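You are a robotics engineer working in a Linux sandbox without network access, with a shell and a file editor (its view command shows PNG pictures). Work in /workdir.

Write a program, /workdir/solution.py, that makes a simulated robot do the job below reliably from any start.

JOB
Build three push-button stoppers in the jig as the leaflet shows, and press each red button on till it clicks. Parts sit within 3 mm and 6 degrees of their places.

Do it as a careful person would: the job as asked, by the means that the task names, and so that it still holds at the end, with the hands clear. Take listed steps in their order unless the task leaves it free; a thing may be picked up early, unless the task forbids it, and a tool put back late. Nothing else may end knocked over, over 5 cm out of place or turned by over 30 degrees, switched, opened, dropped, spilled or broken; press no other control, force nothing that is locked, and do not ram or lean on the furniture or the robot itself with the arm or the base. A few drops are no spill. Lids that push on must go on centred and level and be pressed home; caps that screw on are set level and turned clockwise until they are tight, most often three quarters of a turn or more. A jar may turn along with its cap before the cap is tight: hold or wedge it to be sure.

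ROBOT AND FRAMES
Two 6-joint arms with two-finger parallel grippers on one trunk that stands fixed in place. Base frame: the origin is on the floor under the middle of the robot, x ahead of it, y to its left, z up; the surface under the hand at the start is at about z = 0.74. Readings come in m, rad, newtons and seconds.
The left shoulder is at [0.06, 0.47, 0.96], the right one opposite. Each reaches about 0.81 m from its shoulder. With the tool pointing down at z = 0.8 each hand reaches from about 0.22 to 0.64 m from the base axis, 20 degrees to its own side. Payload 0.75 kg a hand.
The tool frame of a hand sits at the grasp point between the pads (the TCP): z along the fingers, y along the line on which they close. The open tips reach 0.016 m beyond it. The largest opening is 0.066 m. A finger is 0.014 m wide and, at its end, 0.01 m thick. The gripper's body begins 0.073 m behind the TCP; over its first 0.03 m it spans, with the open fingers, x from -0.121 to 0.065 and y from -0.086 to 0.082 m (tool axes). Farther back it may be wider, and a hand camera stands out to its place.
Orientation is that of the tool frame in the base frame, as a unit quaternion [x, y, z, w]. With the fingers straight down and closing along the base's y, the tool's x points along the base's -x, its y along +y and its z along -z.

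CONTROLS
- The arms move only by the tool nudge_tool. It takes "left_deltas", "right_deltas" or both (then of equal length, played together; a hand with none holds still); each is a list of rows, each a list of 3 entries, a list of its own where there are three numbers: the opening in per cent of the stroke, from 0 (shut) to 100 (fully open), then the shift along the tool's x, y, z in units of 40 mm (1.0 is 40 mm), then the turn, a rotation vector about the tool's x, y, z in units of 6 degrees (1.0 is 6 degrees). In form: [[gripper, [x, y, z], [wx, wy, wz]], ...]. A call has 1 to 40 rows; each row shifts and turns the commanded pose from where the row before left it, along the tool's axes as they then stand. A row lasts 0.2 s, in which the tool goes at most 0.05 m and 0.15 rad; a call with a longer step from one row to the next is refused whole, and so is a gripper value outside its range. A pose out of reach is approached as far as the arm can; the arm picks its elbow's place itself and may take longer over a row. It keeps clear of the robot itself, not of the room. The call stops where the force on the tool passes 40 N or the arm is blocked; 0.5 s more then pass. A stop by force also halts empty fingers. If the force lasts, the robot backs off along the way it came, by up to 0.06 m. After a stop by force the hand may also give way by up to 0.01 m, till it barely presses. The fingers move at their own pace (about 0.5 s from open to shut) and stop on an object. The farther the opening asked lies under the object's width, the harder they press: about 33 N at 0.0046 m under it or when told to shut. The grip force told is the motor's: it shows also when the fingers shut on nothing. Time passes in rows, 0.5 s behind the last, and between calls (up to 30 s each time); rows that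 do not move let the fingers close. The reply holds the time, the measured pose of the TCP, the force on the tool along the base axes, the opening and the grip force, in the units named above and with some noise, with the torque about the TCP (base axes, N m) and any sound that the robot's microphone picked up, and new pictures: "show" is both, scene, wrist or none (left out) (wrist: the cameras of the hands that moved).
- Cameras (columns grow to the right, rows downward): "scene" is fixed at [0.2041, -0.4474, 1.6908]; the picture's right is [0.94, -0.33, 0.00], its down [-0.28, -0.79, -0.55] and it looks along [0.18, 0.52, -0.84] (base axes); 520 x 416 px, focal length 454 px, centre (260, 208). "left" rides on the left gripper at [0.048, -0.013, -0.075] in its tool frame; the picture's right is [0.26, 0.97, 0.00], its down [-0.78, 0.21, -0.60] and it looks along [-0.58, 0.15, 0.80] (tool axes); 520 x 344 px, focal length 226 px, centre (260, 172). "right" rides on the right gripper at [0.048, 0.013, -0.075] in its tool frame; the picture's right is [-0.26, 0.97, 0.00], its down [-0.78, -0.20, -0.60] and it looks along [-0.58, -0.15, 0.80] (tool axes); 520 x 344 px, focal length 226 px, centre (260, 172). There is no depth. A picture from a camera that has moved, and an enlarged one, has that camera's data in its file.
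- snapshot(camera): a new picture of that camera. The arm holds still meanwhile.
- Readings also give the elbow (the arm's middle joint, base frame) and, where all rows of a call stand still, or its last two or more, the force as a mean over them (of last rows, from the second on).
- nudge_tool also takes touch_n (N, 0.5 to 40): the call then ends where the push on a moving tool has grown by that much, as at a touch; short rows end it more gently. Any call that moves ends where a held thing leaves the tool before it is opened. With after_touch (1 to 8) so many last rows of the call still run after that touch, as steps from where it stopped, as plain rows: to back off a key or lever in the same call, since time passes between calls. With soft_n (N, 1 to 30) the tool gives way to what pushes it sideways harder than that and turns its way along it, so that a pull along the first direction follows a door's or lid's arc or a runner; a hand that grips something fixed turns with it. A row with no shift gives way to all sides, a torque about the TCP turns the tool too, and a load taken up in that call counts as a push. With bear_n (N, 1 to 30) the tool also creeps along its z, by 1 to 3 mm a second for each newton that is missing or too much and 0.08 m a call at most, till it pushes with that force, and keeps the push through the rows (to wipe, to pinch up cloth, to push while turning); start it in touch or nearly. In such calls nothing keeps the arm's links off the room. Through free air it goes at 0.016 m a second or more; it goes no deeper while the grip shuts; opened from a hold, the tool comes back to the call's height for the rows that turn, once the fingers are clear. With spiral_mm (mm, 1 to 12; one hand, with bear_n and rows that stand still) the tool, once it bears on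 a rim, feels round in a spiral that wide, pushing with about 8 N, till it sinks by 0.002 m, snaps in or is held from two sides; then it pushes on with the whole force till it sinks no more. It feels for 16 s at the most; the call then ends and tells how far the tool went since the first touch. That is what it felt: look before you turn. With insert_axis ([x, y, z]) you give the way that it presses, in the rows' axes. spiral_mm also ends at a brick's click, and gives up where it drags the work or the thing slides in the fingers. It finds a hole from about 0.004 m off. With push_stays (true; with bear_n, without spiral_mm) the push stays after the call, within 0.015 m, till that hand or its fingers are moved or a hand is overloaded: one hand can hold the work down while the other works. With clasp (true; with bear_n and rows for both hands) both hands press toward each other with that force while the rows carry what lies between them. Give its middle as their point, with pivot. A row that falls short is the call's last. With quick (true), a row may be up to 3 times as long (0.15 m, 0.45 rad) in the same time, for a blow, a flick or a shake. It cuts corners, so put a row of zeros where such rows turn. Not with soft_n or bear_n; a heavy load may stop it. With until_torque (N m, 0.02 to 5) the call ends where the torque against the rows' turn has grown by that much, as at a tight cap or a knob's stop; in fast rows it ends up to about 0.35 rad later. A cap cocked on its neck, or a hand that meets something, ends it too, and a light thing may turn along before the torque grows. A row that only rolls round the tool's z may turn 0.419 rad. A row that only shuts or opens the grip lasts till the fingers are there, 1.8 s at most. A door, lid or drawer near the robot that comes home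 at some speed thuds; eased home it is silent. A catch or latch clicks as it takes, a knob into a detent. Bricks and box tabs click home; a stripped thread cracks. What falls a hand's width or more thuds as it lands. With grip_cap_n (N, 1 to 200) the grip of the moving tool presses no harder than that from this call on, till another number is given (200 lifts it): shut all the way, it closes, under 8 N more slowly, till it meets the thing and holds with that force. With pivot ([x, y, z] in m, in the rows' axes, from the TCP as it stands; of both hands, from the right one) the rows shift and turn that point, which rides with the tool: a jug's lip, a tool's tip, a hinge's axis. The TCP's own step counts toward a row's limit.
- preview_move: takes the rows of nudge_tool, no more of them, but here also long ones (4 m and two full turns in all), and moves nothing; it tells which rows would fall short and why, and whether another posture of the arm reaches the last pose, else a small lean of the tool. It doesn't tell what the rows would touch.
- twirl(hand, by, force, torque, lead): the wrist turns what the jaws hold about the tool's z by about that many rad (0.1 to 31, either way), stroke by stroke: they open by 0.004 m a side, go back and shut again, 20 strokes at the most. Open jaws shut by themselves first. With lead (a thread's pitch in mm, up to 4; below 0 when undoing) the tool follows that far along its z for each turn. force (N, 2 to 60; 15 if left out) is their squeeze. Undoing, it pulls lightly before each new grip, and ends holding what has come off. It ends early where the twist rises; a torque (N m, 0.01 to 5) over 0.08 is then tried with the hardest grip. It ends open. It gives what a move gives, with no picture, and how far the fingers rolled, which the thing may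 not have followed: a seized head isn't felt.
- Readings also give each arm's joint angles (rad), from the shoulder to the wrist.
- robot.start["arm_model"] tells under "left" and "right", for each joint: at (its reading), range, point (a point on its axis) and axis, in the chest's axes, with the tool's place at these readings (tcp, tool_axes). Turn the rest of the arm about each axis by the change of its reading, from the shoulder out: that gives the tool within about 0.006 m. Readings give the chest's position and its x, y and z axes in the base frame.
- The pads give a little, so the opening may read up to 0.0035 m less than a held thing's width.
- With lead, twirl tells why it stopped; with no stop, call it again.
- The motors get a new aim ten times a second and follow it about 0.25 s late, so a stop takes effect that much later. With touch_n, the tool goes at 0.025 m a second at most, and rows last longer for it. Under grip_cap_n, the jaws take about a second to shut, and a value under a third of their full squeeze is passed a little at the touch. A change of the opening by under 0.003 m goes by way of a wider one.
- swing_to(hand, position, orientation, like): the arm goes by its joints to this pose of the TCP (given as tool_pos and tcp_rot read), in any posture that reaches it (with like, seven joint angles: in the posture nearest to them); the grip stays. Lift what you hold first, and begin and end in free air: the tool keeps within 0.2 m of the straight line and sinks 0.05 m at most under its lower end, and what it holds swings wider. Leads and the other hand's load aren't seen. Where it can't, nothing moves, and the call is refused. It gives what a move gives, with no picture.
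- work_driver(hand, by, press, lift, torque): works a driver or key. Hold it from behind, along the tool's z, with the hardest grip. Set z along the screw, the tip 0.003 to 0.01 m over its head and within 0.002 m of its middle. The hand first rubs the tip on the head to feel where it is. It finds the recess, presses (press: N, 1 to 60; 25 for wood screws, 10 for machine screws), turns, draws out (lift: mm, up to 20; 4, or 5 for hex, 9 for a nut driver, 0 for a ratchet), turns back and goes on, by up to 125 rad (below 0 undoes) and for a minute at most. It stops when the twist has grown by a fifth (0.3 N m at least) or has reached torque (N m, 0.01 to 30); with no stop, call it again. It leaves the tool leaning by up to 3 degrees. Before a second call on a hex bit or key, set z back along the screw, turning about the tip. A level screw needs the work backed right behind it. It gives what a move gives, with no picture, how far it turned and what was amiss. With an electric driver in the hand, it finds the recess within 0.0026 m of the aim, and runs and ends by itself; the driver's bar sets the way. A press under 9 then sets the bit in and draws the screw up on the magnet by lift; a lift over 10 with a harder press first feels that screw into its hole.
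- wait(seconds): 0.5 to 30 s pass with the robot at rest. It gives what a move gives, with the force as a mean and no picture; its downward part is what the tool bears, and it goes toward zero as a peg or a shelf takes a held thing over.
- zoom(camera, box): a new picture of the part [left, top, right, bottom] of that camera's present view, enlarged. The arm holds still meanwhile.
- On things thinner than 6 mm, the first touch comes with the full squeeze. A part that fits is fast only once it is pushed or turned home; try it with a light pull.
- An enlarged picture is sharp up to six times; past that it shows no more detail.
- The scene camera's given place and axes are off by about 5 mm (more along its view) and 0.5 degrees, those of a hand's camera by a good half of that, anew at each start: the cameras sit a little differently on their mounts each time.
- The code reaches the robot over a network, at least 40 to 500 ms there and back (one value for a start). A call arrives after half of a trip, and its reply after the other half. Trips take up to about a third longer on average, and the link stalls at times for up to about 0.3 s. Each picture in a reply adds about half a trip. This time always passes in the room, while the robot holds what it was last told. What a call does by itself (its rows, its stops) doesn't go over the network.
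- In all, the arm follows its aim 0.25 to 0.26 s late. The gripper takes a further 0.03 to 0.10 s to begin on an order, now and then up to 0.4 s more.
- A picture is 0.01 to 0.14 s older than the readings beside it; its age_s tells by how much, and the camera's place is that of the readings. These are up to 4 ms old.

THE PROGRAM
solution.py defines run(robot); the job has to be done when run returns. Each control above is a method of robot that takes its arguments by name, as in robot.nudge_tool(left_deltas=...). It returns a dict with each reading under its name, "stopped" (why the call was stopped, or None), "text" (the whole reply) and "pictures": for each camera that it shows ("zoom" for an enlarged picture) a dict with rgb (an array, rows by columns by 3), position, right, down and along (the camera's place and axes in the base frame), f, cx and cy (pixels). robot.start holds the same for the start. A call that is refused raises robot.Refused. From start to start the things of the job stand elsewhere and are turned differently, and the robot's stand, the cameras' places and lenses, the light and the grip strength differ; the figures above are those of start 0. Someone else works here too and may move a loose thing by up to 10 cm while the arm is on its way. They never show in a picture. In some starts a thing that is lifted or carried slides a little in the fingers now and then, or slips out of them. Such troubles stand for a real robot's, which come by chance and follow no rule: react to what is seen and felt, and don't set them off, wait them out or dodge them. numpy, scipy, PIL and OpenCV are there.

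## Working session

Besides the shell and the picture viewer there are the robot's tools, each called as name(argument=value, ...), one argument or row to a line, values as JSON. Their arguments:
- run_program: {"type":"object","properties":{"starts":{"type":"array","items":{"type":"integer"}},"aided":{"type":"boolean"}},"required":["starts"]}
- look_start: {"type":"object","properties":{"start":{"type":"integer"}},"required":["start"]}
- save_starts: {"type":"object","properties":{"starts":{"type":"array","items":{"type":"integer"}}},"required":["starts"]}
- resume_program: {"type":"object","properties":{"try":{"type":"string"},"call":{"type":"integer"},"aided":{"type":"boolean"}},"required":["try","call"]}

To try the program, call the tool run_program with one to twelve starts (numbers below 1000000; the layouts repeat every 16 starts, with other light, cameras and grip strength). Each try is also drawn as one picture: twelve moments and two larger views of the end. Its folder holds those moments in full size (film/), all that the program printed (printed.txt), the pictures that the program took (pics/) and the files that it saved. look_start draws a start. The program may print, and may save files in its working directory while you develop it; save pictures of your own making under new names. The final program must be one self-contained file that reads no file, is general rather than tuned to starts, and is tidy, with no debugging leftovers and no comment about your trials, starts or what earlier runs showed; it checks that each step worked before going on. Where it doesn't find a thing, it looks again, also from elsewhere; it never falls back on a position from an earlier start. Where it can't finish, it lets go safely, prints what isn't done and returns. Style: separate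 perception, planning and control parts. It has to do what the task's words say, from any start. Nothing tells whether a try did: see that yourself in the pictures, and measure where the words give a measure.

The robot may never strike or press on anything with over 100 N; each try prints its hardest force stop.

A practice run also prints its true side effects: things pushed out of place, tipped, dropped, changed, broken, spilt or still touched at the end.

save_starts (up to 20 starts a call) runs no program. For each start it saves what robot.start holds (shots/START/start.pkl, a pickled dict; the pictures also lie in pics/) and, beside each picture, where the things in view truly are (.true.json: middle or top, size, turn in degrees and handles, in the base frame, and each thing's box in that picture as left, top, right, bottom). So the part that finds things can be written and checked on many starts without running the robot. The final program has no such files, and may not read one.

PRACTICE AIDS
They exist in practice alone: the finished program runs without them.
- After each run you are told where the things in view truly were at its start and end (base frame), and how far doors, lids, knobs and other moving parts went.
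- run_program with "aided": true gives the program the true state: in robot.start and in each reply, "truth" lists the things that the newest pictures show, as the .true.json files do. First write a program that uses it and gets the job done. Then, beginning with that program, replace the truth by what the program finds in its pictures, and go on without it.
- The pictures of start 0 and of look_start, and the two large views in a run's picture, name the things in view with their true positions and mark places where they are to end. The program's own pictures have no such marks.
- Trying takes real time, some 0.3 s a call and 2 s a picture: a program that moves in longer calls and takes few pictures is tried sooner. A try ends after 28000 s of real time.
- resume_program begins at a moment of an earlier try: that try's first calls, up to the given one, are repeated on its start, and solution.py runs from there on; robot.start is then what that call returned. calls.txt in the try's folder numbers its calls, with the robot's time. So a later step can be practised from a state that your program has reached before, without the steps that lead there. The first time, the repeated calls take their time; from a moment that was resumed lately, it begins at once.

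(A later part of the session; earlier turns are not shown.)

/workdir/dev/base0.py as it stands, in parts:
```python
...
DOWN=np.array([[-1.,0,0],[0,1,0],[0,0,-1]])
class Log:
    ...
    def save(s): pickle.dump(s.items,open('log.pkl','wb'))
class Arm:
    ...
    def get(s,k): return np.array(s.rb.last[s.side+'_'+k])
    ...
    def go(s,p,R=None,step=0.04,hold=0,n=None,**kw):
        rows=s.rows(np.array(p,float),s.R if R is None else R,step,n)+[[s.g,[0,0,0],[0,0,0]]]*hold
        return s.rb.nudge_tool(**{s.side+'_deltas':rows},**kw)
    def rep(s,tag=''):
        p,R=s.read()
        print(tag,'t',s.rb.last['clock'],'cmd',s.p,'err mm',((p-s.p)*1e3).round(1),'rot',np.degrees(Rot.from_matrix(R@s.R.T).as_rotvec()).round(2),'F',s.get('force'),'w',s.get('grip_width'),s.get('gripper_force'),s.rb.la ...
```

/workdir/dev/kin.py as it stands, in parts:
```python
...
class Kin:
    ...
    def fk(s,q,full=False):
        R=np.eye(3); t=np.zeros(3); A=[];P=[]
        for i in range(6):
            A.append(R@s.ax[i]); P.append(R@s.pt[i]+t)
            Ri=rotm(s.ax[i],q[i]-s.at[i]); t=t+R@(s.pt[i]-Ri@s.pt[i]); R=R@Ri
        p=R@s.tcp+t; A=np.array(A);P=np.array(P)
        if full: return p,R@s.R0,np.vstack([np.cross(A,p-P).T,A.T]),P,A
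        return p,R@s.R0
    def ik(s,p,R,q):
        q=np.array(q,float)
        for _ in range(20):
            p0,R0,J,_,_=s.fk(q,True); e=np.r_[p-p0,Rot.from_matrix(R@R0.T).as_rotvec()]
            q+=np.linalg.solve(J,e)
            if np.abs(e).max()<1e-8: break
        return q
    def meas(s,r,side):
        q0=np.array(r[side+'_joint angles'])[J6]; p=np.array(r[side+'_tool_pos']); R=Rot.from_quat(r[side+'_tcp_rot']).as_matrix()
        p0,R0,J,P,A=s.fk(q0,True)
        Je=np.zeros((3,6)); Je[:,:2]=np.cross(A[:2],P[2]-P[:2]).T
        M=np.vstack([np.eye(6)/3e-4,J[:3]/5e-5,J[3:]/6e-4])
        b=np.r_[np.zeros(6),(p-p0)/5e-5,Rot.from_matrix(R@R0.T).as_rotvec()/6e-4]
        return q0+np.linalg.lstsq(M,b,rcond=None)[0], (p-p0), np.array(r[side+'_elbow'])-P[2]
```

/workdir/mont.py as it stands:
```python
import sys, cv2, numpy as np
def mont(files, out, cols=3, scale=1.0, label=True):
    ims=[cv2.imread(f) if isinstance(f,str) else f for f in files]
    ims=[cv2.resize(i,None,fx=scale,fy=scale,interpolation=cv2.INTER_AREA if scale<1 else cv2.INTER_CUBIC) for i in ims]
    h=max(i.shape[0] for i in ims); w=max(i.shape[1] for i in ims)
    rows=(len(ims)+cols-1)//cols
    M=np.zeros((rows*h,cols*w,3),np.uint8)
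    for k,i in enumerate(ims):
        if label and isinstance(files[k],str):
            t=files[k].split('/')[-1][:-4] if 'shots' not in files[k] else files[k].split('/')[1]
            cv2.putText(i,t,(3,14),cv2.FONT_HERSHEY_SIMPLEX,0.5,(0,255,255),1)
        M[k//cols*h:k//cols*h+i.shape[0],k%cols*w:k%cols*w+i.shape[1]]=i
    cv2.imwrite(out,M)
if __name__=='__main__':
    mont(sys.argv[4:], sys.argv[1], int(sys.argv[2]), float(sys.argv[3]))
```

View /workdir/tmp/a.png

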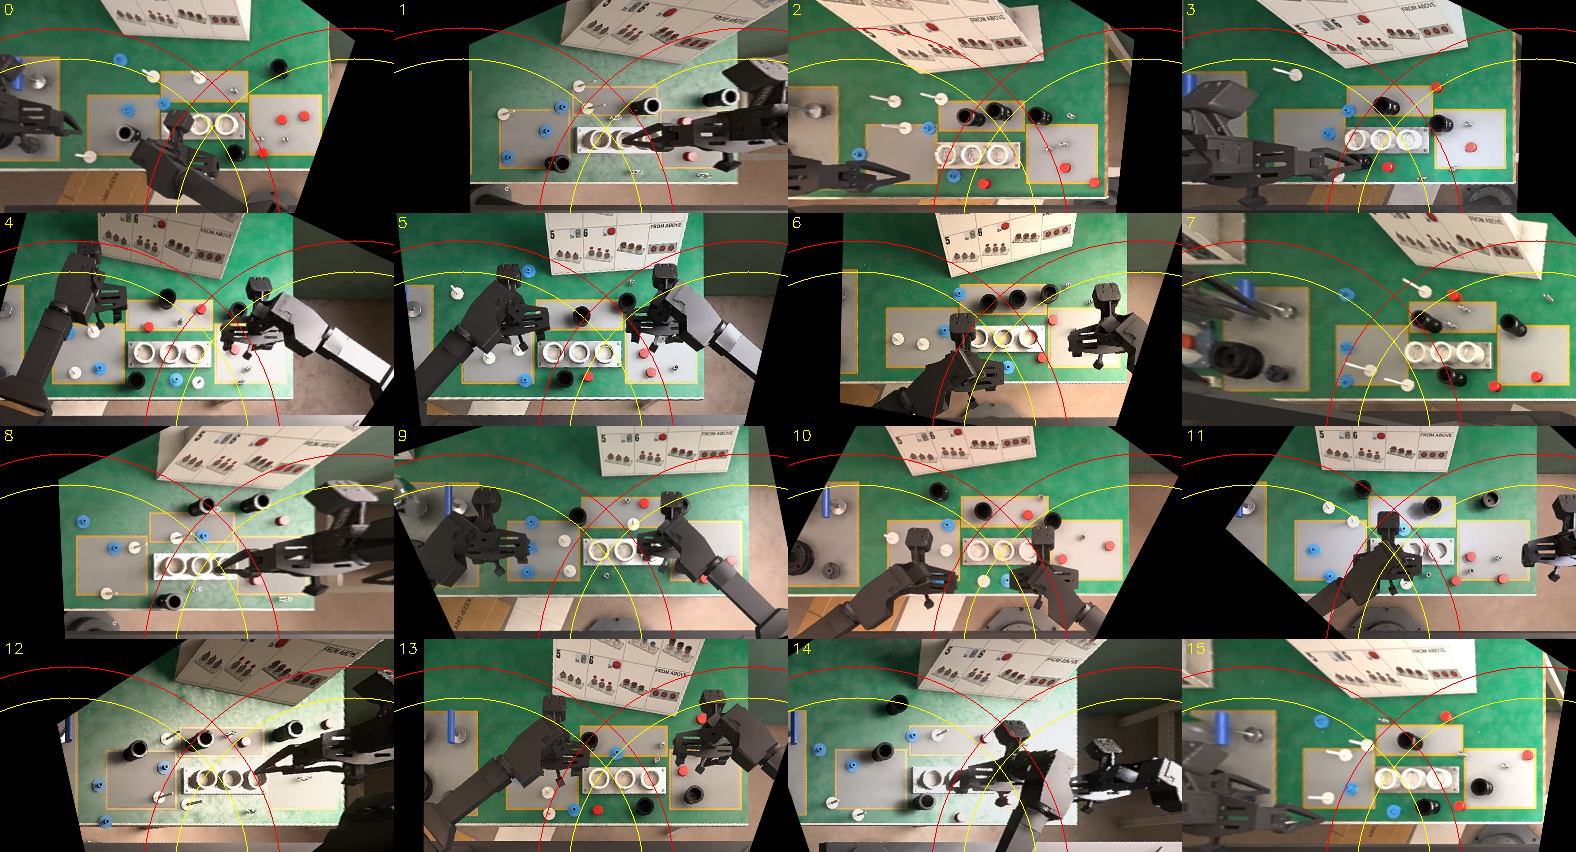

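```bash
cd /workdir; cat dev/base0.py dev/kin.py > solution.py; cat >> solution.py <<'EOF'
def run(robot):
    rb=Log(robot)
    try: main(rb)
    finally: rb.save()
def toolR(side,p,tilt):
    sh=np.array([.06,.47 if side=='left' else -.47]); d=np.array(p[:2])-sh; yaw=np.arctan2(d[1],d[0])
    return Rot.from_euler('z',yaw).as_matrix()@Rot.from_euler('y',-np.radians(tilt)).as_matrix()@DOWN
def main(rb):
    a=Arm(rb,'right'); K=Kin(rb.start,'right')
    r=rb.preview_move(right_deltas=[[100,[-1,0,0],[0,0,0]]]); print(r['text'], r.keys())
    r=rb.preview_move(right_deltas=[[100,[-14,0,0],[0,0,0]]]); print(r['text'])
    out=[]
    for p,tilt in (([.42,-.05,.86],20),([.40,-.35,.84],20)):
        p=np.array(p); R=toolR('right',p,tilt)
        r=rb.swing_to(hand='right',position=list(p),orientation=list(Rot.from_matrix(R).as_quat())); a.p,a.R=p,R; a.rep('swing')
        print(r['text'][-300:])
        q0=K.ik(p,R,K.meas(r,'right')[0])
        for k in list(range(0,41,4))+list(range(36,-41,-4))+list(range(-36,41,4))+[0]:
            q=q0+k*1e-3
            r=a.go(*K.fk(q)); qm=K.meas(r,'right')[0]
            print(k,((qm-q)*1e3).round(1),((qm-q0)*1e3).round(1),a.get('force'),a.get('torque'))
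EOF
```

```text
(no output)
```

run_program(
  starts=[0],
  aided=true,
)

```text
start 0: the program ran to its end; ended at 95 s after 108 calls; force stops 0; side effects: none; picture: runs/004_start0/film.png
truly, at the start (base frame, m): stopper valve middle [0.337, 0.426, 0.765], turned 36.0 degrees; valve seal middle [0.517, 0.176, 0.746], turned -111.0 degrees; stopper body middle [0.41, 0.278, 0.76], turned 9.0 degrees; button spring middle [0.396, -0.154, 0.751], turned -143.0 degrees; stopper valve middle [0.608, 0.211, 0.765], turned -72.0 degrees; valve seal middle [0.664, 0.324, 0.746], turned 94.0 degrees; stopper body middle [0.345, -0.078, 0.76], turned -3.0 degrees; button spring middle [0.558, -0.066, 0.751], turned 16.0 degrees; stopper valve middle [0.603, 0.054, 0.765], turned 33.0 degrees; valve seal middle [0.494, 0.297, 0.746], turned -173.0 degrees; stopper body middle [0.623, -0.222, 0.76], turned 177.0 degrees; button spring middle [0.394, -0.239, 0.751], turned -16.0 degrees; push button middle [0.351, -0.161, 0.746], turned -99.0 degrees; push button middle [0.461, -0.225, 0.746], turned 172.0 degrees; push button middle [0.474, -0.301, 0.746], turned -73.0 degrees
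truly, at the end (base frame, m): stopper valve middle [0.337, 0.426, 0.765], turned 36.0 degrees; valve seal middle [0.517, 0.176, 0.746], turned -111.0 degrees; stopper body middle [0.41, 0.278, 0.76], turned 9.0 degrees; button spring middle [0.396, -0.154, 0.751], turned -143.0 degrees; stopper valve middle [0.608, 0.211, 0.765], turned -72.0 degrees; valve seal middle [0.664, 0.324, 0.746], turned 94.0 degrees; stopper body middle [0.345, -0.078, 0.76], turned -3.0 degrees; button spring middle [0.558, -0.066, 0.751], turned 16.0 degrees; stopper valve middle [0.603, 0.054, 0.765], turned 33.0 degrees; valve seal middle [0.494, 0.297, 0.746], turned -173.0 degrees; stopper body middle [0.623, -0.222, 0.76], turned 177.0 degrees; button spring middle [0.394, -0.239, 0.751], turned -16.0 degrees; push button middle [0.351, -0.161, 0.746], turned -99.0 degrees; push button middle [0.461, -0.225, 0.746], turned 172.0 degrees; push button middle [0.474, -0.301, 0.746], turned -73.0 degrees
6 -15.1 -40.1 -26.5 -30.3] [-0.9 -0.5 -4.8] [-0.05  0.1   0.05]
-36 [ 4.6 18.3 17.7  6.   2.4 -5.5] [-31.4 -17.7 -18.3 -30.  -33.6 -41.5] [-1.2  0.7 -6.5] [-0.03  0.04 -0.03]
-40 [ 5.7 19.8 14.4 10.2  5.3 -6.2] [-34.3 -20.2 -25.6 -29.8 -34.7 -46.2] [-1.8  0.3 -5.8] [ 0.13 -0.05 -0.08]
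-36 [ 1.7 15.1 10.9 -4.1 -2.3  6.7] [-34.3 -20.9 -25.1 -40.1 -38.3 -29.3] [ 1.9  1.4 -2.6] [-0.03 -0.08 -0.01]
-32 [-2.3 11.8  6.4  0.9  2.2 -2.3] [-34.3 -20.2 -25.6 -31.1 -29.8 -34.3] [ 1.3  0.4 -0.4] [ 0.02 -0.09  0.01]
-28 [-4.4  7.9  2.  -5.   0.  -1.2] [-32.4 -20.1 -26.  -33.  -28.  -29.2] [ 2.9 -1.   1.7] [-0.01  0.08  0.05]
-24 [-3.7  3.9  3.3 -9.  -0.9  8.7] [-27.7 -20.1 -20.7 -33.  -24.9 -15.3] [-0.4 -2.3  1.5] [ 0.07 -0.08  0.04]
-20 [-3.2  6.5 -0.2 -8.3  7.5  8.5] [-23.2 -13.5 -20.2 -28.3 -12.5 -11.5] [-2.2 -1.1  2.1] [ 0.06 -0.11  0.01]
-16 [-5.4  2.9 -2.4 -5.3  3.3  6.5] [-21.4 -13.1 -18.4 -21.3 -12.7  -9.5] [1.3 0.2 3.6] [-0.05 -0.01  0.02]
-12 [-6.3  3.2 -3.   2.8  5.5 -6.5] [-18.3  -8.8 -15.   -9.2  -6.5 -18.5] [1.3 0.8 4.4] [-0.08  0.12  0.02]
-8 [-4.1  4.5 -3.8 -1.8  5.9  1.8] [-12.1  -3.5 -11.8  -9.8  -2.1  -6.2] [0.8 0.3 3. ] [ 0.01 -0.11 -0.01]
-4 [-3.5  4.4 -4.2 -3.2  5.4 -0.4] [-7.5  0.4 -8.2 -7.2  1.4 -4.4] [ 1.9 -0.7  2.7] [-0.05 -0.09  0.15]
0 [-4.2  3.9 -2.5 -3.1  5.3 -4.4] [-4.2  3.9 -2.5 -3.1  5.3 -4.4] [ 1.7 -0.2  3.7] [-0.12 -0.04  0.12]
4 [-3.2  4.3 -3.3 -4.1  6.4 -6.3] [ 0.8  8.3  0.7 -0.1 10.4 -2.3] [ 0.3 -2.2  2.9] [-0.04 -0.11  0.14]
8 [-2.4  3.9 -1.2 -8.1  5.8  6.4] [ 5.6 11.9  6.8 -0.1 13.8 14.4] [ 0.8 -1.4  3.5] [ 0.06 -0.09  0.07]
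12 [-4.3  5.6 -4.6 -6.8  8.1  2.8] [ 7.7 17.6  7.4  5.2 20.1 14.8] [1.6 0.2 3.4] [-0.01 -0.11  0.11]
16 [-4.9  5.2 -2.8  0.   6.8 -1.1] [11.1 21.2 13.2 16.  22.8 14.9] [1.5 0.2 4.5] [-0.04  0.02 -0.01]
20 [-7.8  1.9  3.7 -2.9 -2.9 -3.4] [12.2 21.9 23.7 17.1 17.1 16.6] [ 3.5 -0.8  3.8] [-0.06  0.11  0.06]
24 [-5.8  2.7  1.3 -3.  -3.8  0.8] [18.2 26.7 25.3 21.  20.2 24.8] [1.6 0.8 3.4] [-0.03 -0.11  0.03]
28 [-4.6  3.9 -1.  -2.1 -1.6 -3.4] [23.4 31.9 27.  25.9 26.4 24.6] [ 1.8 -1.1  4.5] [-0.08  0.01  0.16]
32 [-3.3  4.6 -1.2 -2.  -0.6 -0.2] [28.7 36.6 30.8 30.  31.4 31.8] [ 1.2 -1.2  4.8] [ 0.04 -0.08  0.05]
36 [-5.3  4.7 -2.3  1.1 -1.7 -2.2] [30.7 40.7 33.7 37.1 34.3 33.8] [1.7 0.1 2.7] [ 0.01 -0.11 -0.02]
40 [-8.7  3.7 -0.9  5.3 -1.4 -6.2] [31.3 43.7 39.1 45.3 38.6 33.8] [ 2.7 -0.6  3.3] [-0.07  0.03  0.05]
0 [ 5.3 16.4 13.1 -2.8 12.6 10.8] [ 5.3 16.4 13.1 -2.8 12.6 10.8] [-2.3  0.6 -6.1] [ 0.07  0.05 -0.16]
```

```bash
cd /workdir; cat runs/004_start0/printed.txt | cut -c1-330
```

```text
every row is in reach dict_keys(['stopped', 'text', 'every row is in reach', 'truth', 'pictures'])
right hand would fall short: row 1 (row 1: the arm is stretched; short by 0.38 m and 0.0 rad; no clear posture reaches the last pose from here)
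swing t 1.9 cmd [ 0.42 -0.05  0.86] err mm [-2.  -0.7 -5.5] rot [-0.63  0.48 -0.28] F [-0.2  1.7  3.6] w 0.0658 0.0 
.6]
right_torque: [-0.12, 0.07, -0.04]
right_grip_width: 0.0658
right_gripper_force: 0.0
right_joint angles: [0.866, 0.59, 0.0, 1.44, -0.003, 0.777, 0.009]
right_elbow: [0.2001, -0.3054, 1.1766]
chest position: [-0.0002, 0.0001, 0.9602]
chest axes: [[1.0, 0.0, 0.0], [0.0, 1.0, 0.0], [0.0, 0.0, 1.0]]
0 [ 2.6  9.   1.7 -2.4  2.6  7.9] [ 2.6  9.   1.7 -2.4  2.6  7.9] [1.2 1.4 3.8] [-0.13  0.07 -0.08]
4 [-1.1  7.4  6.1 -4.3 -6.3  3.7] [ 2.9 11.4 10.1 -0.3 -2.3  7.7] [1.7 1.5 3.4] [-0.05 -0.06  0.04]
8 [-4.1 11.1  1.3 -2.9  9.1 -0.2] [ 3.9 19.1  9.3  5.1 17.1  7.8] [-3.1 -4.4  2.1] [ 0.05 -0.1   0.09]
12 [-2.4 10.  -1.4 -5.1  4.7  0.8] [ 9.6 22.  10.6  6.9 16.7 12.8] [ 0.8 -0.5  3.1] [0.05 0.   0.1 ]
16 [-5.6  8.1 -0.8  0.9  1.7 -3.4] [10.4 24.1 15.2 16.9 17.7 12.6] [2.3 2.4 3.6] [-0.12  0.02  0.01]
20 [-3.1  5.5  5.  -6.1 -5.   3.5] [16.9 25.5 25.  13.9 15.  23.5] [2.1 1.4 2.9] [ 0.01 -0.05  0.1 ]
24 [-5.6  7.2  3.1 -2.7 -3.2 -0.3] [18.4 31.2 27.1 21.3 20.8 23.7] [1.6 0.3 2.9] [ 0.   -0.14  0.12]
28 [-5.9  6.3  2.3 -2.2 -0.9 -4.5] [22.1 34.3 30.3 25.8 27.1 23.5] [1.9 0.6 3.5] [-0.01 -0.16  0.16]
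32 [-7.8  8.7  1.8 -1.   1.  -7.2] [24.2 40.7 33.8 31.  33.  24.8] [-0.6 -0.8  2.7] [ 0.01 -0.1   0.09]
36 [-6.3 10.4  3.3  0.6  5.2 -5.5] [29.7 46.4 39.3 36.6 41.2 30.5] [-1.3 -2.9  2.5] [ 0.   -0.13  0.1 ]
40 [-4.3  7.6  0.9 -2.6  0.1 -6. ] [35.7 47.6 40.9 37.4 40.1 34. ] [2.1 0.3 3.6] [ 0.01 -0.03  0.11]
36 [ 0.  11.8  6.5 -2.5  3.7 -2.2] [36.  47.8 42.5 33.5 39.7 33.8] [-2.7 -3.   1.8] [0.04 0.02 0.04]
32 [ 3.4 16.1 10.1 -1.6 -0.9  1.9] [35.4 48.1 42.1 30.4 31.1 33.9] [-2.7 -2.7  0.6] [ 0.03 -0.08 -0.03]
28 [ 6.5 20.1 14.  -1.9  1.   5.9] [34.5 48.1 42.  26.1 29.  33.9] [-1.2 -1.6 -1.1] [-0.01  0.17 -0.13]
24 [ 1.6 23.8 14.9  2.1  3.3  0.7] [25.6 47.8 38.9 26.1 27.3 24.7] [-5.4 -4.2 -1.1] [-0.15  0.08 -0.1 ]
20 [ 3.6 27.2 13.1 -2.6  5.9  3.7] [23.6 47.2 33.1 17.4 25.9 23.7] [-3.1 -3.9 -2.3] [-0.05  0.06 -0.02]
16 [ 3.  31.6 16.3 -0.3 -2.8  5.5] [19.  47.6 32.3 15.7 13.2 21.5] [ 1.1  2.5 -3.4] [-0.02  0.15 -0.14]
12 [ 4.  35.1 16.7  0.2  1.2  5.8] [16.  47.1 28.7 12.2 13.2 17.8] [-0.1  0.8 -5.4] [-0.05  0.12 -0.08]
8 [ 3.3 36.  17.8  2.5  0.3  5. ] [11.3 44.  25.8 10.5  8.3 13. ] [-0.3 -0.1 -5.7] [-0.07  0.09 -0.09]
4 [ 4.3 33.3 15.3  0.8  0.6 -0.2] [ 8.3 37.3 19.3  4.8  4.6  3.8] [ 2.1  3.  -4.3] [-0.02  0.13 -0.12]
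0 [ 5.5 36.3 14.8  2.2  6.6  2.7] [ 5.5 36.3 14.8  2.2  6.6  2.7] [-1.8 -0.9 -6.1] [-0.02  0.11 -0.12]
-4 [ 3.  35.9 16.3  5.4  5.4 -0.7] [-1.  31.9 12.3  1.4  1.4 -4.7] [-1.4  0.3 -5.5] [ 0.05 -0.06 -0.07]
-8 [ 4.  36.2 15.7  5.1  5.2 -0.9] [-4.  28.2  7.7 -2.9 -2.8 -8.9] [-0.6  1.8 -5.5] [ 0.04  0.07 -0.13]
-12 [ 2.  35.7 14.4  7.   6.5 -4.2] [-10.   23.7   2.4  -5.   -5.5 -16.2] [-0.4  2.5 -5.2] [-0.1   0.02 -0.07]
-16 [ 2.2 36.2 13.7  4.2 -0.5 -0.3] [-13.8  20.2  -2.3 -11.8 -16.5 -16.3] [ 2.1  2.9 -4.3] [-0.01  0.15 -0.11]
-20 [ 2.  37.6 13.7  7.6  7.4 -2.4] [-18.   17.6  -6.3 -12.4 -12.6 -22.4] [-0.7  0.8 -5.8] [-0.05  0.1  -0.14]
-24 [ 2.6 35.4 16.7  6.9  1.3  1.7] [-21.4  11.4  -7.3 -17.1 -22.7 -22.3] [ 0.6  2.1 -4.9] [ 0.03  0.13 -0.14]
-28 [ 5.6 38.9 11.3 -1.6  8.4  4.8] [-22.4  10.9 -16.7 -29.6 -19.6 -23.2] [-1.7 -0.1 -5.6] [ 0.11 -0.03 -0.08]
-32 [ 4.3 35.8 14.5 -0.9  4.9  4.5] [-27.7   3.8 -17.5 -32.9 -27.1 -27.5] [ 0.8  2.1 -4.8] [ 0.03  0.13 -0.1 ]
-36 [ 0.6 34.8 13.7  5.9  7.5 -1.5] [-35.4  -1.2 -22.3 -30.1 -28.5 -37.5] [ 0.3  0.7 -4.3] [-0.01  0.06 -0.11]
-40 [ 3.3 36.3 16.2  3.2  3.1  2.7] [-36.7  -3.7 -23.8 -36.8 -36.9 -37.3] [-0.5  0.6 -6.2] [ 0.01  0.16 -0.11]
-36 [-1.3 32.  10.5  0.8  2.4 -3.1] [-37.3  -4.  -25.5 -35.2 -33.6 -39.1] [ 1.6  1.8 -4. ] [-0.01  0.   -0.01]
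-32 [-5.3 27.8  6.5  0.8  2.5 -7.2] [-37.3  -4.2 -25.5 -31.2 -29.5 -39.2] [ 1.8  1.8 -1.8] [-0.15  0.04  0.06]
-28 [ -8.5  24.1   2.3   4.    3.2 -11.2] [-36.5  -3.9 -25.7 -24.  -24.8 -39.2] [ 2.6  1.9 -0.3] [-0.03 -0.1   0.1 ]
-24 [-5.4 20.  -1.4  1.   6.2 -8. ] [-29.4  -4.  -25.4 -23.  -17.8 -32. ] [3.4 3.2 1.8] [-0.13  0.    0.15]
-20 [-4.7 15.7  2.6 -0.9 -2.1 -9. ] [-24.7  -4.3 -17.4 -20.9 -22.1 -29. ] [4.5 3.5 2. ] [-0.17  0.    0.14]
-16 [-6.1 12.7 -0.9 -0.3  3.3 -4.5] [-22.1  -3.3 -16.9 -16.3 -12.7 -20.5] [-1.1 -1.9  2.5] [ 0.   -0.13  0.12]
-12 [-5.  10.9  1.5 -4.3 -1.3 -1.6] [-17.   -1.1 -10.5 -16.3 -13.3 -13.6] [-0.4 -1.5  2.7] [ 0.07 -0.14  0.09]
-8 [-7.  10.9 -2.3  1.4  4.8 -5.1] [-15.    2.9 -10.3  -6.6  -3.2 -13.1] [-0.4 -0.4  2.3] [ 0.   -0.12  0.1 ]
-4 [-3.4  8.3  5.  -2.8 -5.3 -0. ] [-7.4  4.3  1.  -6.8 -9.3 -4. ] [ 1.9 -0.1  2.7] [ 0.02 -0.01  0.04]
0 [-4.9 10.7  3.  -3.3  7.1  0.5] [-4.9 10.7  3.  -3.3  7.1  0.5] [-1.8 -3.7  2.7] [-0.03 -0.15  0.11]
4 [-2.6 12.6 -0.8 -6.1  3.   1.7] [ 1.4 16.6  3.2 -2.1  7.   5.7] [ 0.1 -1.3  3.2] [ 0.07 -0.03  0.06]
8 [-6.  10.9  0.3  1.  -1.4 -0.4] [ 2.  18.9  8.3  9.   6.6  7.6] [1.5 1.4 2.7] [-0.07 -0.09  0.  ]
12 [-2.3 10.3  0.  -6.7 -0.5  4.9] [ 9.7 22.3 12.   5.3 11.5 16.9] [ 1.5 -0.2  2.7] [ 0.09 -0.06  0.09]
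16 [-4.9 10.1  0.1 -4.2  1.8  0.5] [11.1 26.1 16.1 11.8 17.8 16.5] [-0.3 -1.8  2.6] [ 0.05 -0.1   0.09]
20 [-5.5  8.8  1.6  1.  -2.5 -2.4] [14.5 28.8 21.6 21.  17.5 17.6] [3. 2. 3.] [-0.14  0.02  0.07]
24 [-3.5  7.9  2.6 -5.1 -5.6  2.8] [20.5 31.9 26.6 18.9 18.4 26.8] [3.  1.1 3.4] [0.03 0.   0.07]
28 [-5.9 10.4  0.3 -3.7 -2.9 -1. ] [22.1 38.4 28.3 24.3 25.1 27. ] [1.9 0.9 3.7] [-0.05 -0.07  0.13]
32 [-5.3  9.1 -1.9 -2.1  2.2 -3.4] [26.7 41.1 30.1 29.9 34.2 28.6] [1.6 0.7 2.9] [ 0.02 -0.12  0.15]
36 [-4.7  9.7 -1.2 -1.4  2.1 -7.4] [31.3 45.7 34.8 34.6 38.1 28.6] [1.9 0.8 3.6] [-0.02 -0.11  0.19]
40 [-3.8  8.4 -0.3 -3.3  1.5 -1.3] [36.2 48.4 39.7 36.7 41.5 38.7] [1.5 0.9 2.8] [-0.01 -0.14  0.15]
0 [-0.  36.2 16.7  3.2  3.5 -4.2] [-0.  36.2 16.7  3.2  3.5 -4.2] [-1.8 -1.4 -4.7] [-0.01  0.11  0.01]
swing t 49.5 cmd [ 0.4  -0.35  0.84] err mm [-2.5  0.1 -7.5] rot [-0.44  1.48  0.17] F [ 7.   3.8 -4.1] w 0.0658 0.0 
1]
right_torque: [-0.03, 0.07, -0.04]
right_grip_width: 0.0658
right_gripper_force: 0.0
right_joint angles: [0.34, 0.134, 0.0, 2.297, 0.005, 0.389, -0.007]
right_elbow: [0.1547, -0.4371, 1.2492]
chest position: [-0.0002, 0.0001, 0.9602]
chest axes: [[1.0, 0.0, 0.0], [0.0, 1.0, 0.0], [0.0, 0.0, 1.0]]
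0 [ 1.2 21.8 -2.4  6.8  6.  -6.5] [ 1.2 21.8 -2.4  6.8  6.  -6.5] [ 7.4  4.9 -3.1] [-0.08  0.1  -0.05]
4 [-2.7 17.4 -1.3 -3.6  1.3  3.9] [ 1.3 21.4  2.7  0.4  5.3  7.9] [ 5.5  0.6 -2.1] [ 0.03 -0.01  0.06]
8 [-6.3 12.9 -2.   2.1  0.5 -0.4] [ 1.7 20.9  6.  10.1  8.5  7.6] [3.  0.8 0.4] [-0.01 -0.06 -0.01]
12 [-5.5  9.5 -2.4  0.2  3.6 -4.2] [ 6.5 21.5  9.6 12.2 15.6  7.8] [2.  0.3 0.7] [ 0.05 -0.08  0.03]
16 [-3.   5.5 -1.8 -7.1  1.   3.7] [13.  21.5 14.2  8.9 17.  19.7] [ 2.6 -1.4  2.7] [ 0.05 -0.12  0.05]
20 [-5.   2.5 -3.1 -6.   4.5  1.7] [15.  22.5 16.9 14.  24.5 21.7] [2.7 0.2 3. ] [ 0.02 -0.11  0.06]
24 [-6.1  4.3 -1.7 -4.9  2.7 -2.1] [17.9 28.3 22.3 19.1 26.7 21.9] [2.7 0.3 4.7] [-0.08  0.06  0.08]
28 [-7.6  4.7 -1.5 -2.  -0.9 -6.4] [20.4 32.7 26.5 26.  27.1 21.6] [2.2 0.7 3.4] [-0.03 -0.09  0.07]
32 [-4.6  4.7 -1.9 -6.   0.9  1.8] [27.4 36.7 30.1 26.  32.9 33.8] [ 1.6 -0.8  4.1] [-0.02 -0.01  0.12]
36 [-3.5  4.4 -0.3 -3.1 -2.7  1.7] [32.5 40.4 35.7 32.9 33.3 37.7] [2.1 0.8 3.4] [ 0.01 -0.13  0.11]
40 [-2.7  2.8  1.  -1.8 -5.6 -2.1] [37.3 42.8 41.  38.2 34.4 37.9] [3.1 0.7 3.5] [-0.01 -0.11  0.16]
36 [1.4 7.3 7.2 2.1 0.5 1.9] [37.4 43.3 43.2 38.1 36.5 37.9] [-3.4 -1.   2.4] [-0.08  0.11  0.04]
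32 [ 5.9 11.4 10.2  3.2 -0.6 -1.2] [37.9 43.4 42.2 35.2 31.4 30.8] [-0.4  0.2 -1.5] [0.01 0.09 0.  ]
28 [ 7.3 15.8 13.1 -1.9  3.7  3.9] [35.3 43.8 41.1 26.1 31.7 31.9] [-4.  -0.5 -3.4] [ 0.11 -0.05 -0.1 ]
24 [ 7.3 18.9 15.1  2.3  0.7  2.9] [31.3 42.9 39.1 26.3 24.7 26.9] [-3.2  0.  -3.8] [ 0.03  0.04 -0.11]
20 [ 7.1 22.9 12.3  5.9  2.1  3.7] [27.1 42.9 32.3 25.9 22.1 23.7] [-2.6  1.  -4.9] [ 0.07 -0.06 -0.1 ]
16 [ 6.6 23.4 14.5 -0.3  1.   1.3] [22.6 39.4 30.5 15.7 17.  17.3] [ 0.1 -0.2 -5.4] [0.   0.12 0.05]
12 [ 2.7 22.9 13.3  4.3  8.3 -4. ] [14.7 34.9 25.3 16.3 20.3  8. ] [-1.5  1.8 -6.2] [ 0.01  0.03 -0.08]
8 [ 6.3 21.6 16.  -5.   5.6 -0.2] [14.3 29.6 24.   3.  13.6  7.8] [-1.7  0.5 -4.1] [-0.04  0.12  0.05]
4 [ 3.2 19.4 17.6  1.3  2.4 -1.2] [ 7.2 23.4 21.6  5.3  6.4  2.8] [-1.1 -0.9 -4.3] [-0.01  0.11  0.05]
0 [ 6.1 20.4 16.8 -7.1  3.2  3.7] [ 6.1 20.4 16.8 -7.1  3.2  3.7] [-0.6  0.6 -4.9] [-0.05  0.14  0.03]
-4 [ 1.3 19.8 18.7 12.9  2.3 -7.3] [ -2.7  15.8  14.7   8.9  -1.7 -11.3] [-0.7  1.1 -5.6] [-0.06  0.12 -0.05]
-8 [ 3.8 22.8 13.8  7.9  4.2 -5.4] [ -4.2  14.8   5.8  -0.1  -3.8 -13.4] [-2.2  0.3 -6.5] [ 0.09 -0.02 -0.07]
-12 [ 5.6 23.6 14.3  3.2  4.8 -3.1] [ -6.4  11.6   2.3  -8.8  -7.2 -15.1] [-1.1  0.1 -5.4] [ 0.06  0.03 -0.06]
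-16 [ 1.8 21.4 14.9  5.8  7.6 -4.5] [-14.2   5.4  -1.1 -10.2  -8.4 -20.5] [-2.6  0.8 -6.6] [ 0.07 -0.01 -0.16]
-20 [ 4.8 22.5 13.7  0.6  7.4 -2.5] [-15.2   2.5  -6.3 -19.4 -12.6 -22.5] [-0.9 -0.6 -6.9] [ 0.05 -0.11  0.06]
-24 [ 8.2 18.9 14.7 -6.9  8.4  5.7] [-15.8  -5.1  -9.3 -30.9 -15.6 -18.3] [-0.4  1.  -3.4] [-0.03  0.11 -0.03]
-28 [ 2.5 21.8 14.7  8.8 -1.8 -9.5] [-25.5  -6.2 -13.3 -19.2 -29.8 -37.5] [ 0.9  1.6 -5.2] [-0.03  0.13 -0.06]
-32 [ 3.7 19.4 16.9 -8.1  5.5  1.7] [-28.3 -12.6 -15.1 -40.1 -26.5 -30.3] [-0.9 -0.5 -4.8] [-0.05  0.1   0.05]
-36 [ 4.6 18.3 17.7  6.   2.4 -5.5] [-31.4 -17.7 -18.3 -30.  -33.6 -41.5] [-1.2  0.7 -6.5] [-0.03  0.04 -0.03]
-40 [ 5.7 19.8 14.4 10.2  5.3 -6.2] [-34.3 -20.2 -25.6 -29.8 -34.7 -46.2] [-1.8  0.3 -5.8] [ 0.13 -0.05 -0.08]
-36 [ 1.7 15.1 10.9 -4.1 -2.3  6.7] [-34.3 -20.9 -25.1 -40.1 -38.3 -29.3] [ 1.9  1.4 -2.6] [-0.03 -0.08 -0.01]
-32 [-2.3 11.8  6.4  0.9  2.2 -2.3] [-34.3 -20.2 -25.6 -31.1 -29.8 -34.3] [ 1.3  0.4 -0.4] [ 0.02 -0.09  0.01]
-28 [-4.4  7.9  2.  -5.   0.  -1.2] [-32.4 -20.1 -26.  -33.  -28.  -29.2] [ 2.9 -1.   1.7] [-0.01  0.08  0.05]
-24 [-3.7  3.9  3.3 -9.  -0.9  8.7] [-27.7 -20.1 -20.7 -33.  -24.9 -15.3] [-0.4 -2.3  1.5] [ 0.07 -0.08  0.04]
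-20 [-3.2  6.5 -0.2 -8.3  7.5  8.5] [-23.2 -13.5 -20.2 -28.3 -12.5 -11.5] [-2.2 -1.1  2.1] [ 0.06 -0.11  0.01]
-16 [-5.4  2.9 -2.4 -5.3  3.3  6.5] [-21.4 -13.1 -18.4 -21.3 -12.7  -9.5] [1.3 0.2 3.6] [-0.05 -0.01  0.02]
-12 [-6.3  3.2 -3.   2.8  5.5 -6.5] [-18.3  -8.8 -15.   -9.2  -6.5 -18.5] [1.3 0.8 4.4] [-0.08  0.12  0.02]
-8 [-4.1  4.5 -3.8 -1.8  5.9  1.8] [-12.1  -3.5 -11.8  -9.8  -2.1  -6.2] [0.8 0.3 3. ] [ 0.01 -0.11 -0.01]
-4 [-3.5  4.4 -4.2 -3.2  5.4 -0.4] [-7.5  0.4 -8.2 -7.2  1.4 -4.4] [ 1.9 -0.7  2.7] [-0.05 -0.09  0.15]
0 [-4.2  3.9 -2.5 -3.1  5.3 -4.4] [-4.2  3.9 -2.5 -3.1  5.3 -4.4] [ 1.7 -0.2  3.7] [-0.12 -0.04  0.12]
4 [-3.2  4.3 -3.3 -4.1  6.4 -6.3] [ 0.8  8.3  0.7 -0.1 10.4 -2.3] [ 0.3 -2.2  2.9] [-0.04 -0.11  0.14]
8 [-2.4  3.9 -1.2 -8.1  5.8  6.4] [ 5.6 11.9  6.8 -0.1 13.8 14.4] [ 0.8 -1.4  3.5] [ 0.06 -0.09  0.07]
12 [-4.3  5.6 -4.6 -6.8  8.1  2.8] [ 7.7 17.6  7.4  5.2 20.1 14.8] [1.6 0.2 3.4] [-0.01 -0.11  0.11]
16 [-4.9  5.2 -2.8  0.   6.8 -1.1] [11.1 21.2 13.2 16.  22.8 14.9] [1.5 0.2 4.5] [-0.04  0.02 -0.01]
20 [-7.8  1.9  3.7 -2.9 -2.9 -3.4] [12.2 21.9 23.7 17.1 17.1 16.6] [ 3.5 -0.8  3.8] [-0.06  0.11  0.06]
24 [-5.8  2.7  1.3 -3.  -3.8  0.8] [18.2 26.7 25.3 21.  20.2 24.8] [1.6 0.8 3.4] [-0.03 -0.11  0.03]
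28 [-4.6  3.9 -1.  -2.1 -1.6 -3.4] [23.4 31.9 27.  25.9 26.4 24.6] [ 1.8 -1.1  4.5] [-0.08  0.01  0.16]
32 [-3.3  4.6 -1.2 -2.  -0.6 -0.2] [28.7 36.6 30.8 30.  31.4 31.8] [ 1.2 -1.2  4.8] [ 0.04 -0.08  0.05]
36 [-5.3  4.7 -2.3  1.1 -1.7 -2.2] [30.7 40.7 33.7 37.1 34.3 33.8] [1.7 0.1 2.7] [ 0.01 -0.11 -0.02]
40 [-8.7  3.7 -0.9  5.3 -1.4 -6.2] [31.3 43.7 39.1 45.3 38.6 33.8] [ 2.7 -0.6  3.3] [-0.07  0.03  0.05]
0 [ 5.3 16.4 13.1 -2.8 12.6 10.8] [ 5.3 16.4 13.1 -2.8 12.6 10.8] [-2.3  0.6 -6.1] [ 0.07  0.05 -0.16]
```

```bash
cd /workdir; cat >> dev/kin.py <<'EOF'
def toolR(side,p,tilt,roll=0):
    sh=np.array([.06,.47 if side=='left' else -.47]); d=np.array(p[:2])-sh; yaw=np.arctan2(d[1],d[0])+np.radians(roll)
    return Rot.from_euler('z',yaw).as_matrix()@Rot.from_euler('y',-np.radians(tilt)).as_matrix()@np.diag([-1.,1,-1])
EOF
cat > dev/run0.py <<'EOF'
def run(robot):
    rb=Log(robot)
    try: main(rb)
    finally: rb.save()
def swing(rb,a,p,R):
    r=rb.swing_to(hand=a.side,position=list(map(float,p)),orientation=list(Rot.from_matrix(R).as_quat())); a.p,a.R=np.array(p,float),R
    return r
EOF
cat dev/base0.py dev/kin.py dev/run0.py > solution.py; cat >> solution.py <<'EOF'
def main(rb):
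    rng=np.random.default_rng(0)
    A={s:Arm(rb,s) for s in ('left','right')}
    for side,other in (('right','left'),('left','right')):
        o=A[other]; sg=1 if other=='left' else -1
        p=[.3,.5*sg,1.0]; swing(rb,o,p,toolR(other,p,0))
        a=A[side]; p=[.3,-.2*sg,.95]; swing(rb,a,p,toolR(side,p,10))
        tgt=np.array([.44,.02 if side=='right' else .08,.76])
        for tilt in (5,20,35):
            for roll in (-30,0,30):
                for d in (.10,.2):
                    R=toolR(side,tgt,tilt,roll)
                    p=tgt-R@np.array([.03-.12*d,0,d])+rng.normal(size=3)*[.01,.02,0]
                    if 'short' in rb.preview_move(**{side+'_deltas':[[100,list(a.R.T@(p-a.p)/.04),list(Rot.from_matrix(a.R.T@R).as_rotvec()/np.radians(6))]]})['text']: continue
                    a.go(p,R,hold=2,show='wrist')
        # small moves for backlash
        R=toolR(side,tgt,20,0); p=tgt-R@np.array([.02,0,.12]); a.go(p,R,hold=2,show='wrist')
        K=Kin(rb.start,side); q0=K.ik(p,R,K.meas(rb.last,side)[0])
        for j in range(6):
            for s in (1,-1):
                d=np.zeros(6); d[j]=s*.06
                a.go(*K.fk(q0+d),n=2); a.go(*K.fk(q0),n=3,hold=2,show='wrist')
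EOF
```

```text
(no output)
```

run_program(
  starts=[0,5],
  aided=true,
)

```text
start 0: the program ran to its end; ended at 150 s after 122 calls; force stops 0; side effects: none; picture: runs/005_start0/film.png
truly, at the start (base frame, m): stopper valve middle [0.337, 0.426, 0.765], turned 36.0 degrees; valve seal middle [0.517, 0.176, 0.746], turned -111.0 degrees; stopper body middle [0.41, 0.278, 0.76], turned 9.0 degrees; button spring middle [0.396, -0.154, 0.751], turned -143.0 degrees; stopper valve middle [0.608, 0.211, 0.765], turned -72.0 degrees; valve seal middle [0.664, 0.324, 0.746], turned 94.0 degrees; stopper body middle [0.345, -0.078, 0.76], turned -3.0 degrees; button spring middle [0.558, -0.066, 0.751], turned 16.0 degrees; stopper valve middle [0.603, 0.054, 0.765], turned 33.0 degrees; valve seal middle [0.494, 0.297, 0.746], turned -173.0 degrees; stopper body middle [0.623, -0.222, 0.76], turned 177.0 degrees; button spring middle [0.394, -0.239, 0.751], turned -16.0 degrees; push button middle [0.351, -0.161, 0.746], turned -99.0 degrees; push button middle [0.461, -0.225, 0.746], turned 172.0 degrees; push button middle [0.474, -0.301, 0.746], turned -73.0 degrees
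truly, at the end (base frame, m): stopper valve middle [0.337, 0.426, 0.765], turned 36.0 degrees; valve seal middle [0.517, 0.176, 0.746], turned -111.0 degrees; stopper body middle [0.41, 0.278, 0.76], turned 9.0 degrees; button spring middle [0.396, -0.154, 0.751], turned -143.0 degrees; stopper valve middle [0.608, 0.211, 0.765], turned -72.0 degrees; valve seal middle [0.664, 0.324, 0.746], turned 94.0 degrees; stopper body middle [0.345, -0.078, 0.76], turned -3.0 degrees; button spring middle [0.558, -0.066, 0.751], turned 16.0 degrees; stopper valve middle [0.603, 0.054, 0.765], turned 33.0 degrees; stopper body middle [0.623, -0.222, 0.76], turned 177.0 degrees; button spring middle [0.394, -0.239, 0.751], turned -16.0 degrees; push button middle [0.351, -0.161, 0.746], turned -99.0 degrees; push button middle [0.461, -0.225, 0.746], turned 172.0 degrees; push button middle [0.474, -0.301, 0.746], turned -73.0 degrees; leaflet middle [0.834, 0.094, 0.873], turned -93.0 degrees

start 5: the program ran to its end; ended at 182 s after 122 calls; force stops 0; side effects: none; picture: runs/005_start5/film.png
truly, at the start (base frame, m): stopper valve middle [0.379, 0.394, 0.765], turned 59.0 degrees; valve seal middle [0.304, 0.271, 0.746], turned -29.0 degrees; stopper body middle [0.302, 0.137, 0.76], turned -74.0 degrees; button spring middle [0.344, -0.23, 0.751], turned 162.0 degrees; stopper valve middle [0.406, 0.292, 0.765], turned -106.0 degrees; stopper body middle [0.509, 0.082, 0.76], turned -156.0 degrees; button spring middle [0.629, -0.085, 0.751], turned 160.0 degrees; stopper valve middle [0.596, 0.501, 0.765], turned -175.0 degrees; valve seal middle [0.672, 0.26, 0.746], turned -169.0 degrees; stopper body middle [0.553, -0.067,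 0.76], turned -177.0 degrees; button spring middle [0.442, -0.195, 0.751], turned -9.0 degrees; push button middle [0.329, -0.151, 0.746], turned -159.0 degrees; push button middle [0.393, -0.127, 0.746], turned -174.0 degrees; push button middle [0.315, 0.061, 0.746], turned 83.0 degrees
truly, at the end (base frame, m): valve seal middle [0.304, 0.271, 0.746], turned -29.0 degrees; stopper body middle [0.302, 0.137, 0.76], turned -74.0 degrees; button spring middle [0.344, -0.23, 0.751], turned 162.0 degrees; valve seal middle [0.458, 0.448, 0.746], turned -72.0 degrees; stopper body middle [0.509, 0.082, 0.76], turned -156.0 degrees; button spring middle [0.629, -0.085, 0.751], turned 160.0 degrees; stopper valve middle [0.596, 0.501, 0.765], turned -175.0 degrees; valve seal middle [0.672, 0.26, 0.746], turned -169.0 degrees; stopper body middle [0.553, -0.067, 0.76], turned -177.0 degrees; button spring middle [0.442, -0.195, 0.751], turned -9.0 degrees; push button middle [0.329, -0.151, 0.746], turned -159.0 degrees; push button middle [0.393, -0.127, 0.746], turned -174.0 degrees; push button middle [0.315, 0.061, 0.746], turned 83.0 degrees; leaflet middle [0.766, -0.02, 0.873], turned -86.0 degrees
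```

```bash
cd /workdir; ls runs; ls runs/00[56]*/pics/*.png | wc -l; python3 mont.py tmp/a.png 5 0.6 $(ls runs/006*/pics/*.png | awk 'NR%3==1' | head -20)
```

```text
002_start0
003_start0
004_start0
005_start0
005_start5
122ls: cannot access 'runs/006*/pics/*.png': No such file or directory
Traceback (most recent call last):
  File "/workdir/mont.py", line 15, in <module>
    mont(sys.argv[4:], sys.argv[1], int(sys.argv[2]), float(sys.argv[3]))
    ~~~~^^^^^^^^^^^^^^^^^^^^^^^^^^^^^^^^^^^^^^^^^^^^^^^^^^^^^^^^^^^^^^^^^
  File "/workdir/mont.py", line 5, in mont
    h=max(i.shape[0] for i in ims); w=max(i.shape[1] for i in ims)
ValueError: max() iterable argument is empty
```

```bash
cd /workdir; python3 mont.py tmp/a.png 4 0.7 $(ls runs/005_start5/pics/*.png | awk 'NR%4==0' | head -16)
```

```text
(no output)
```

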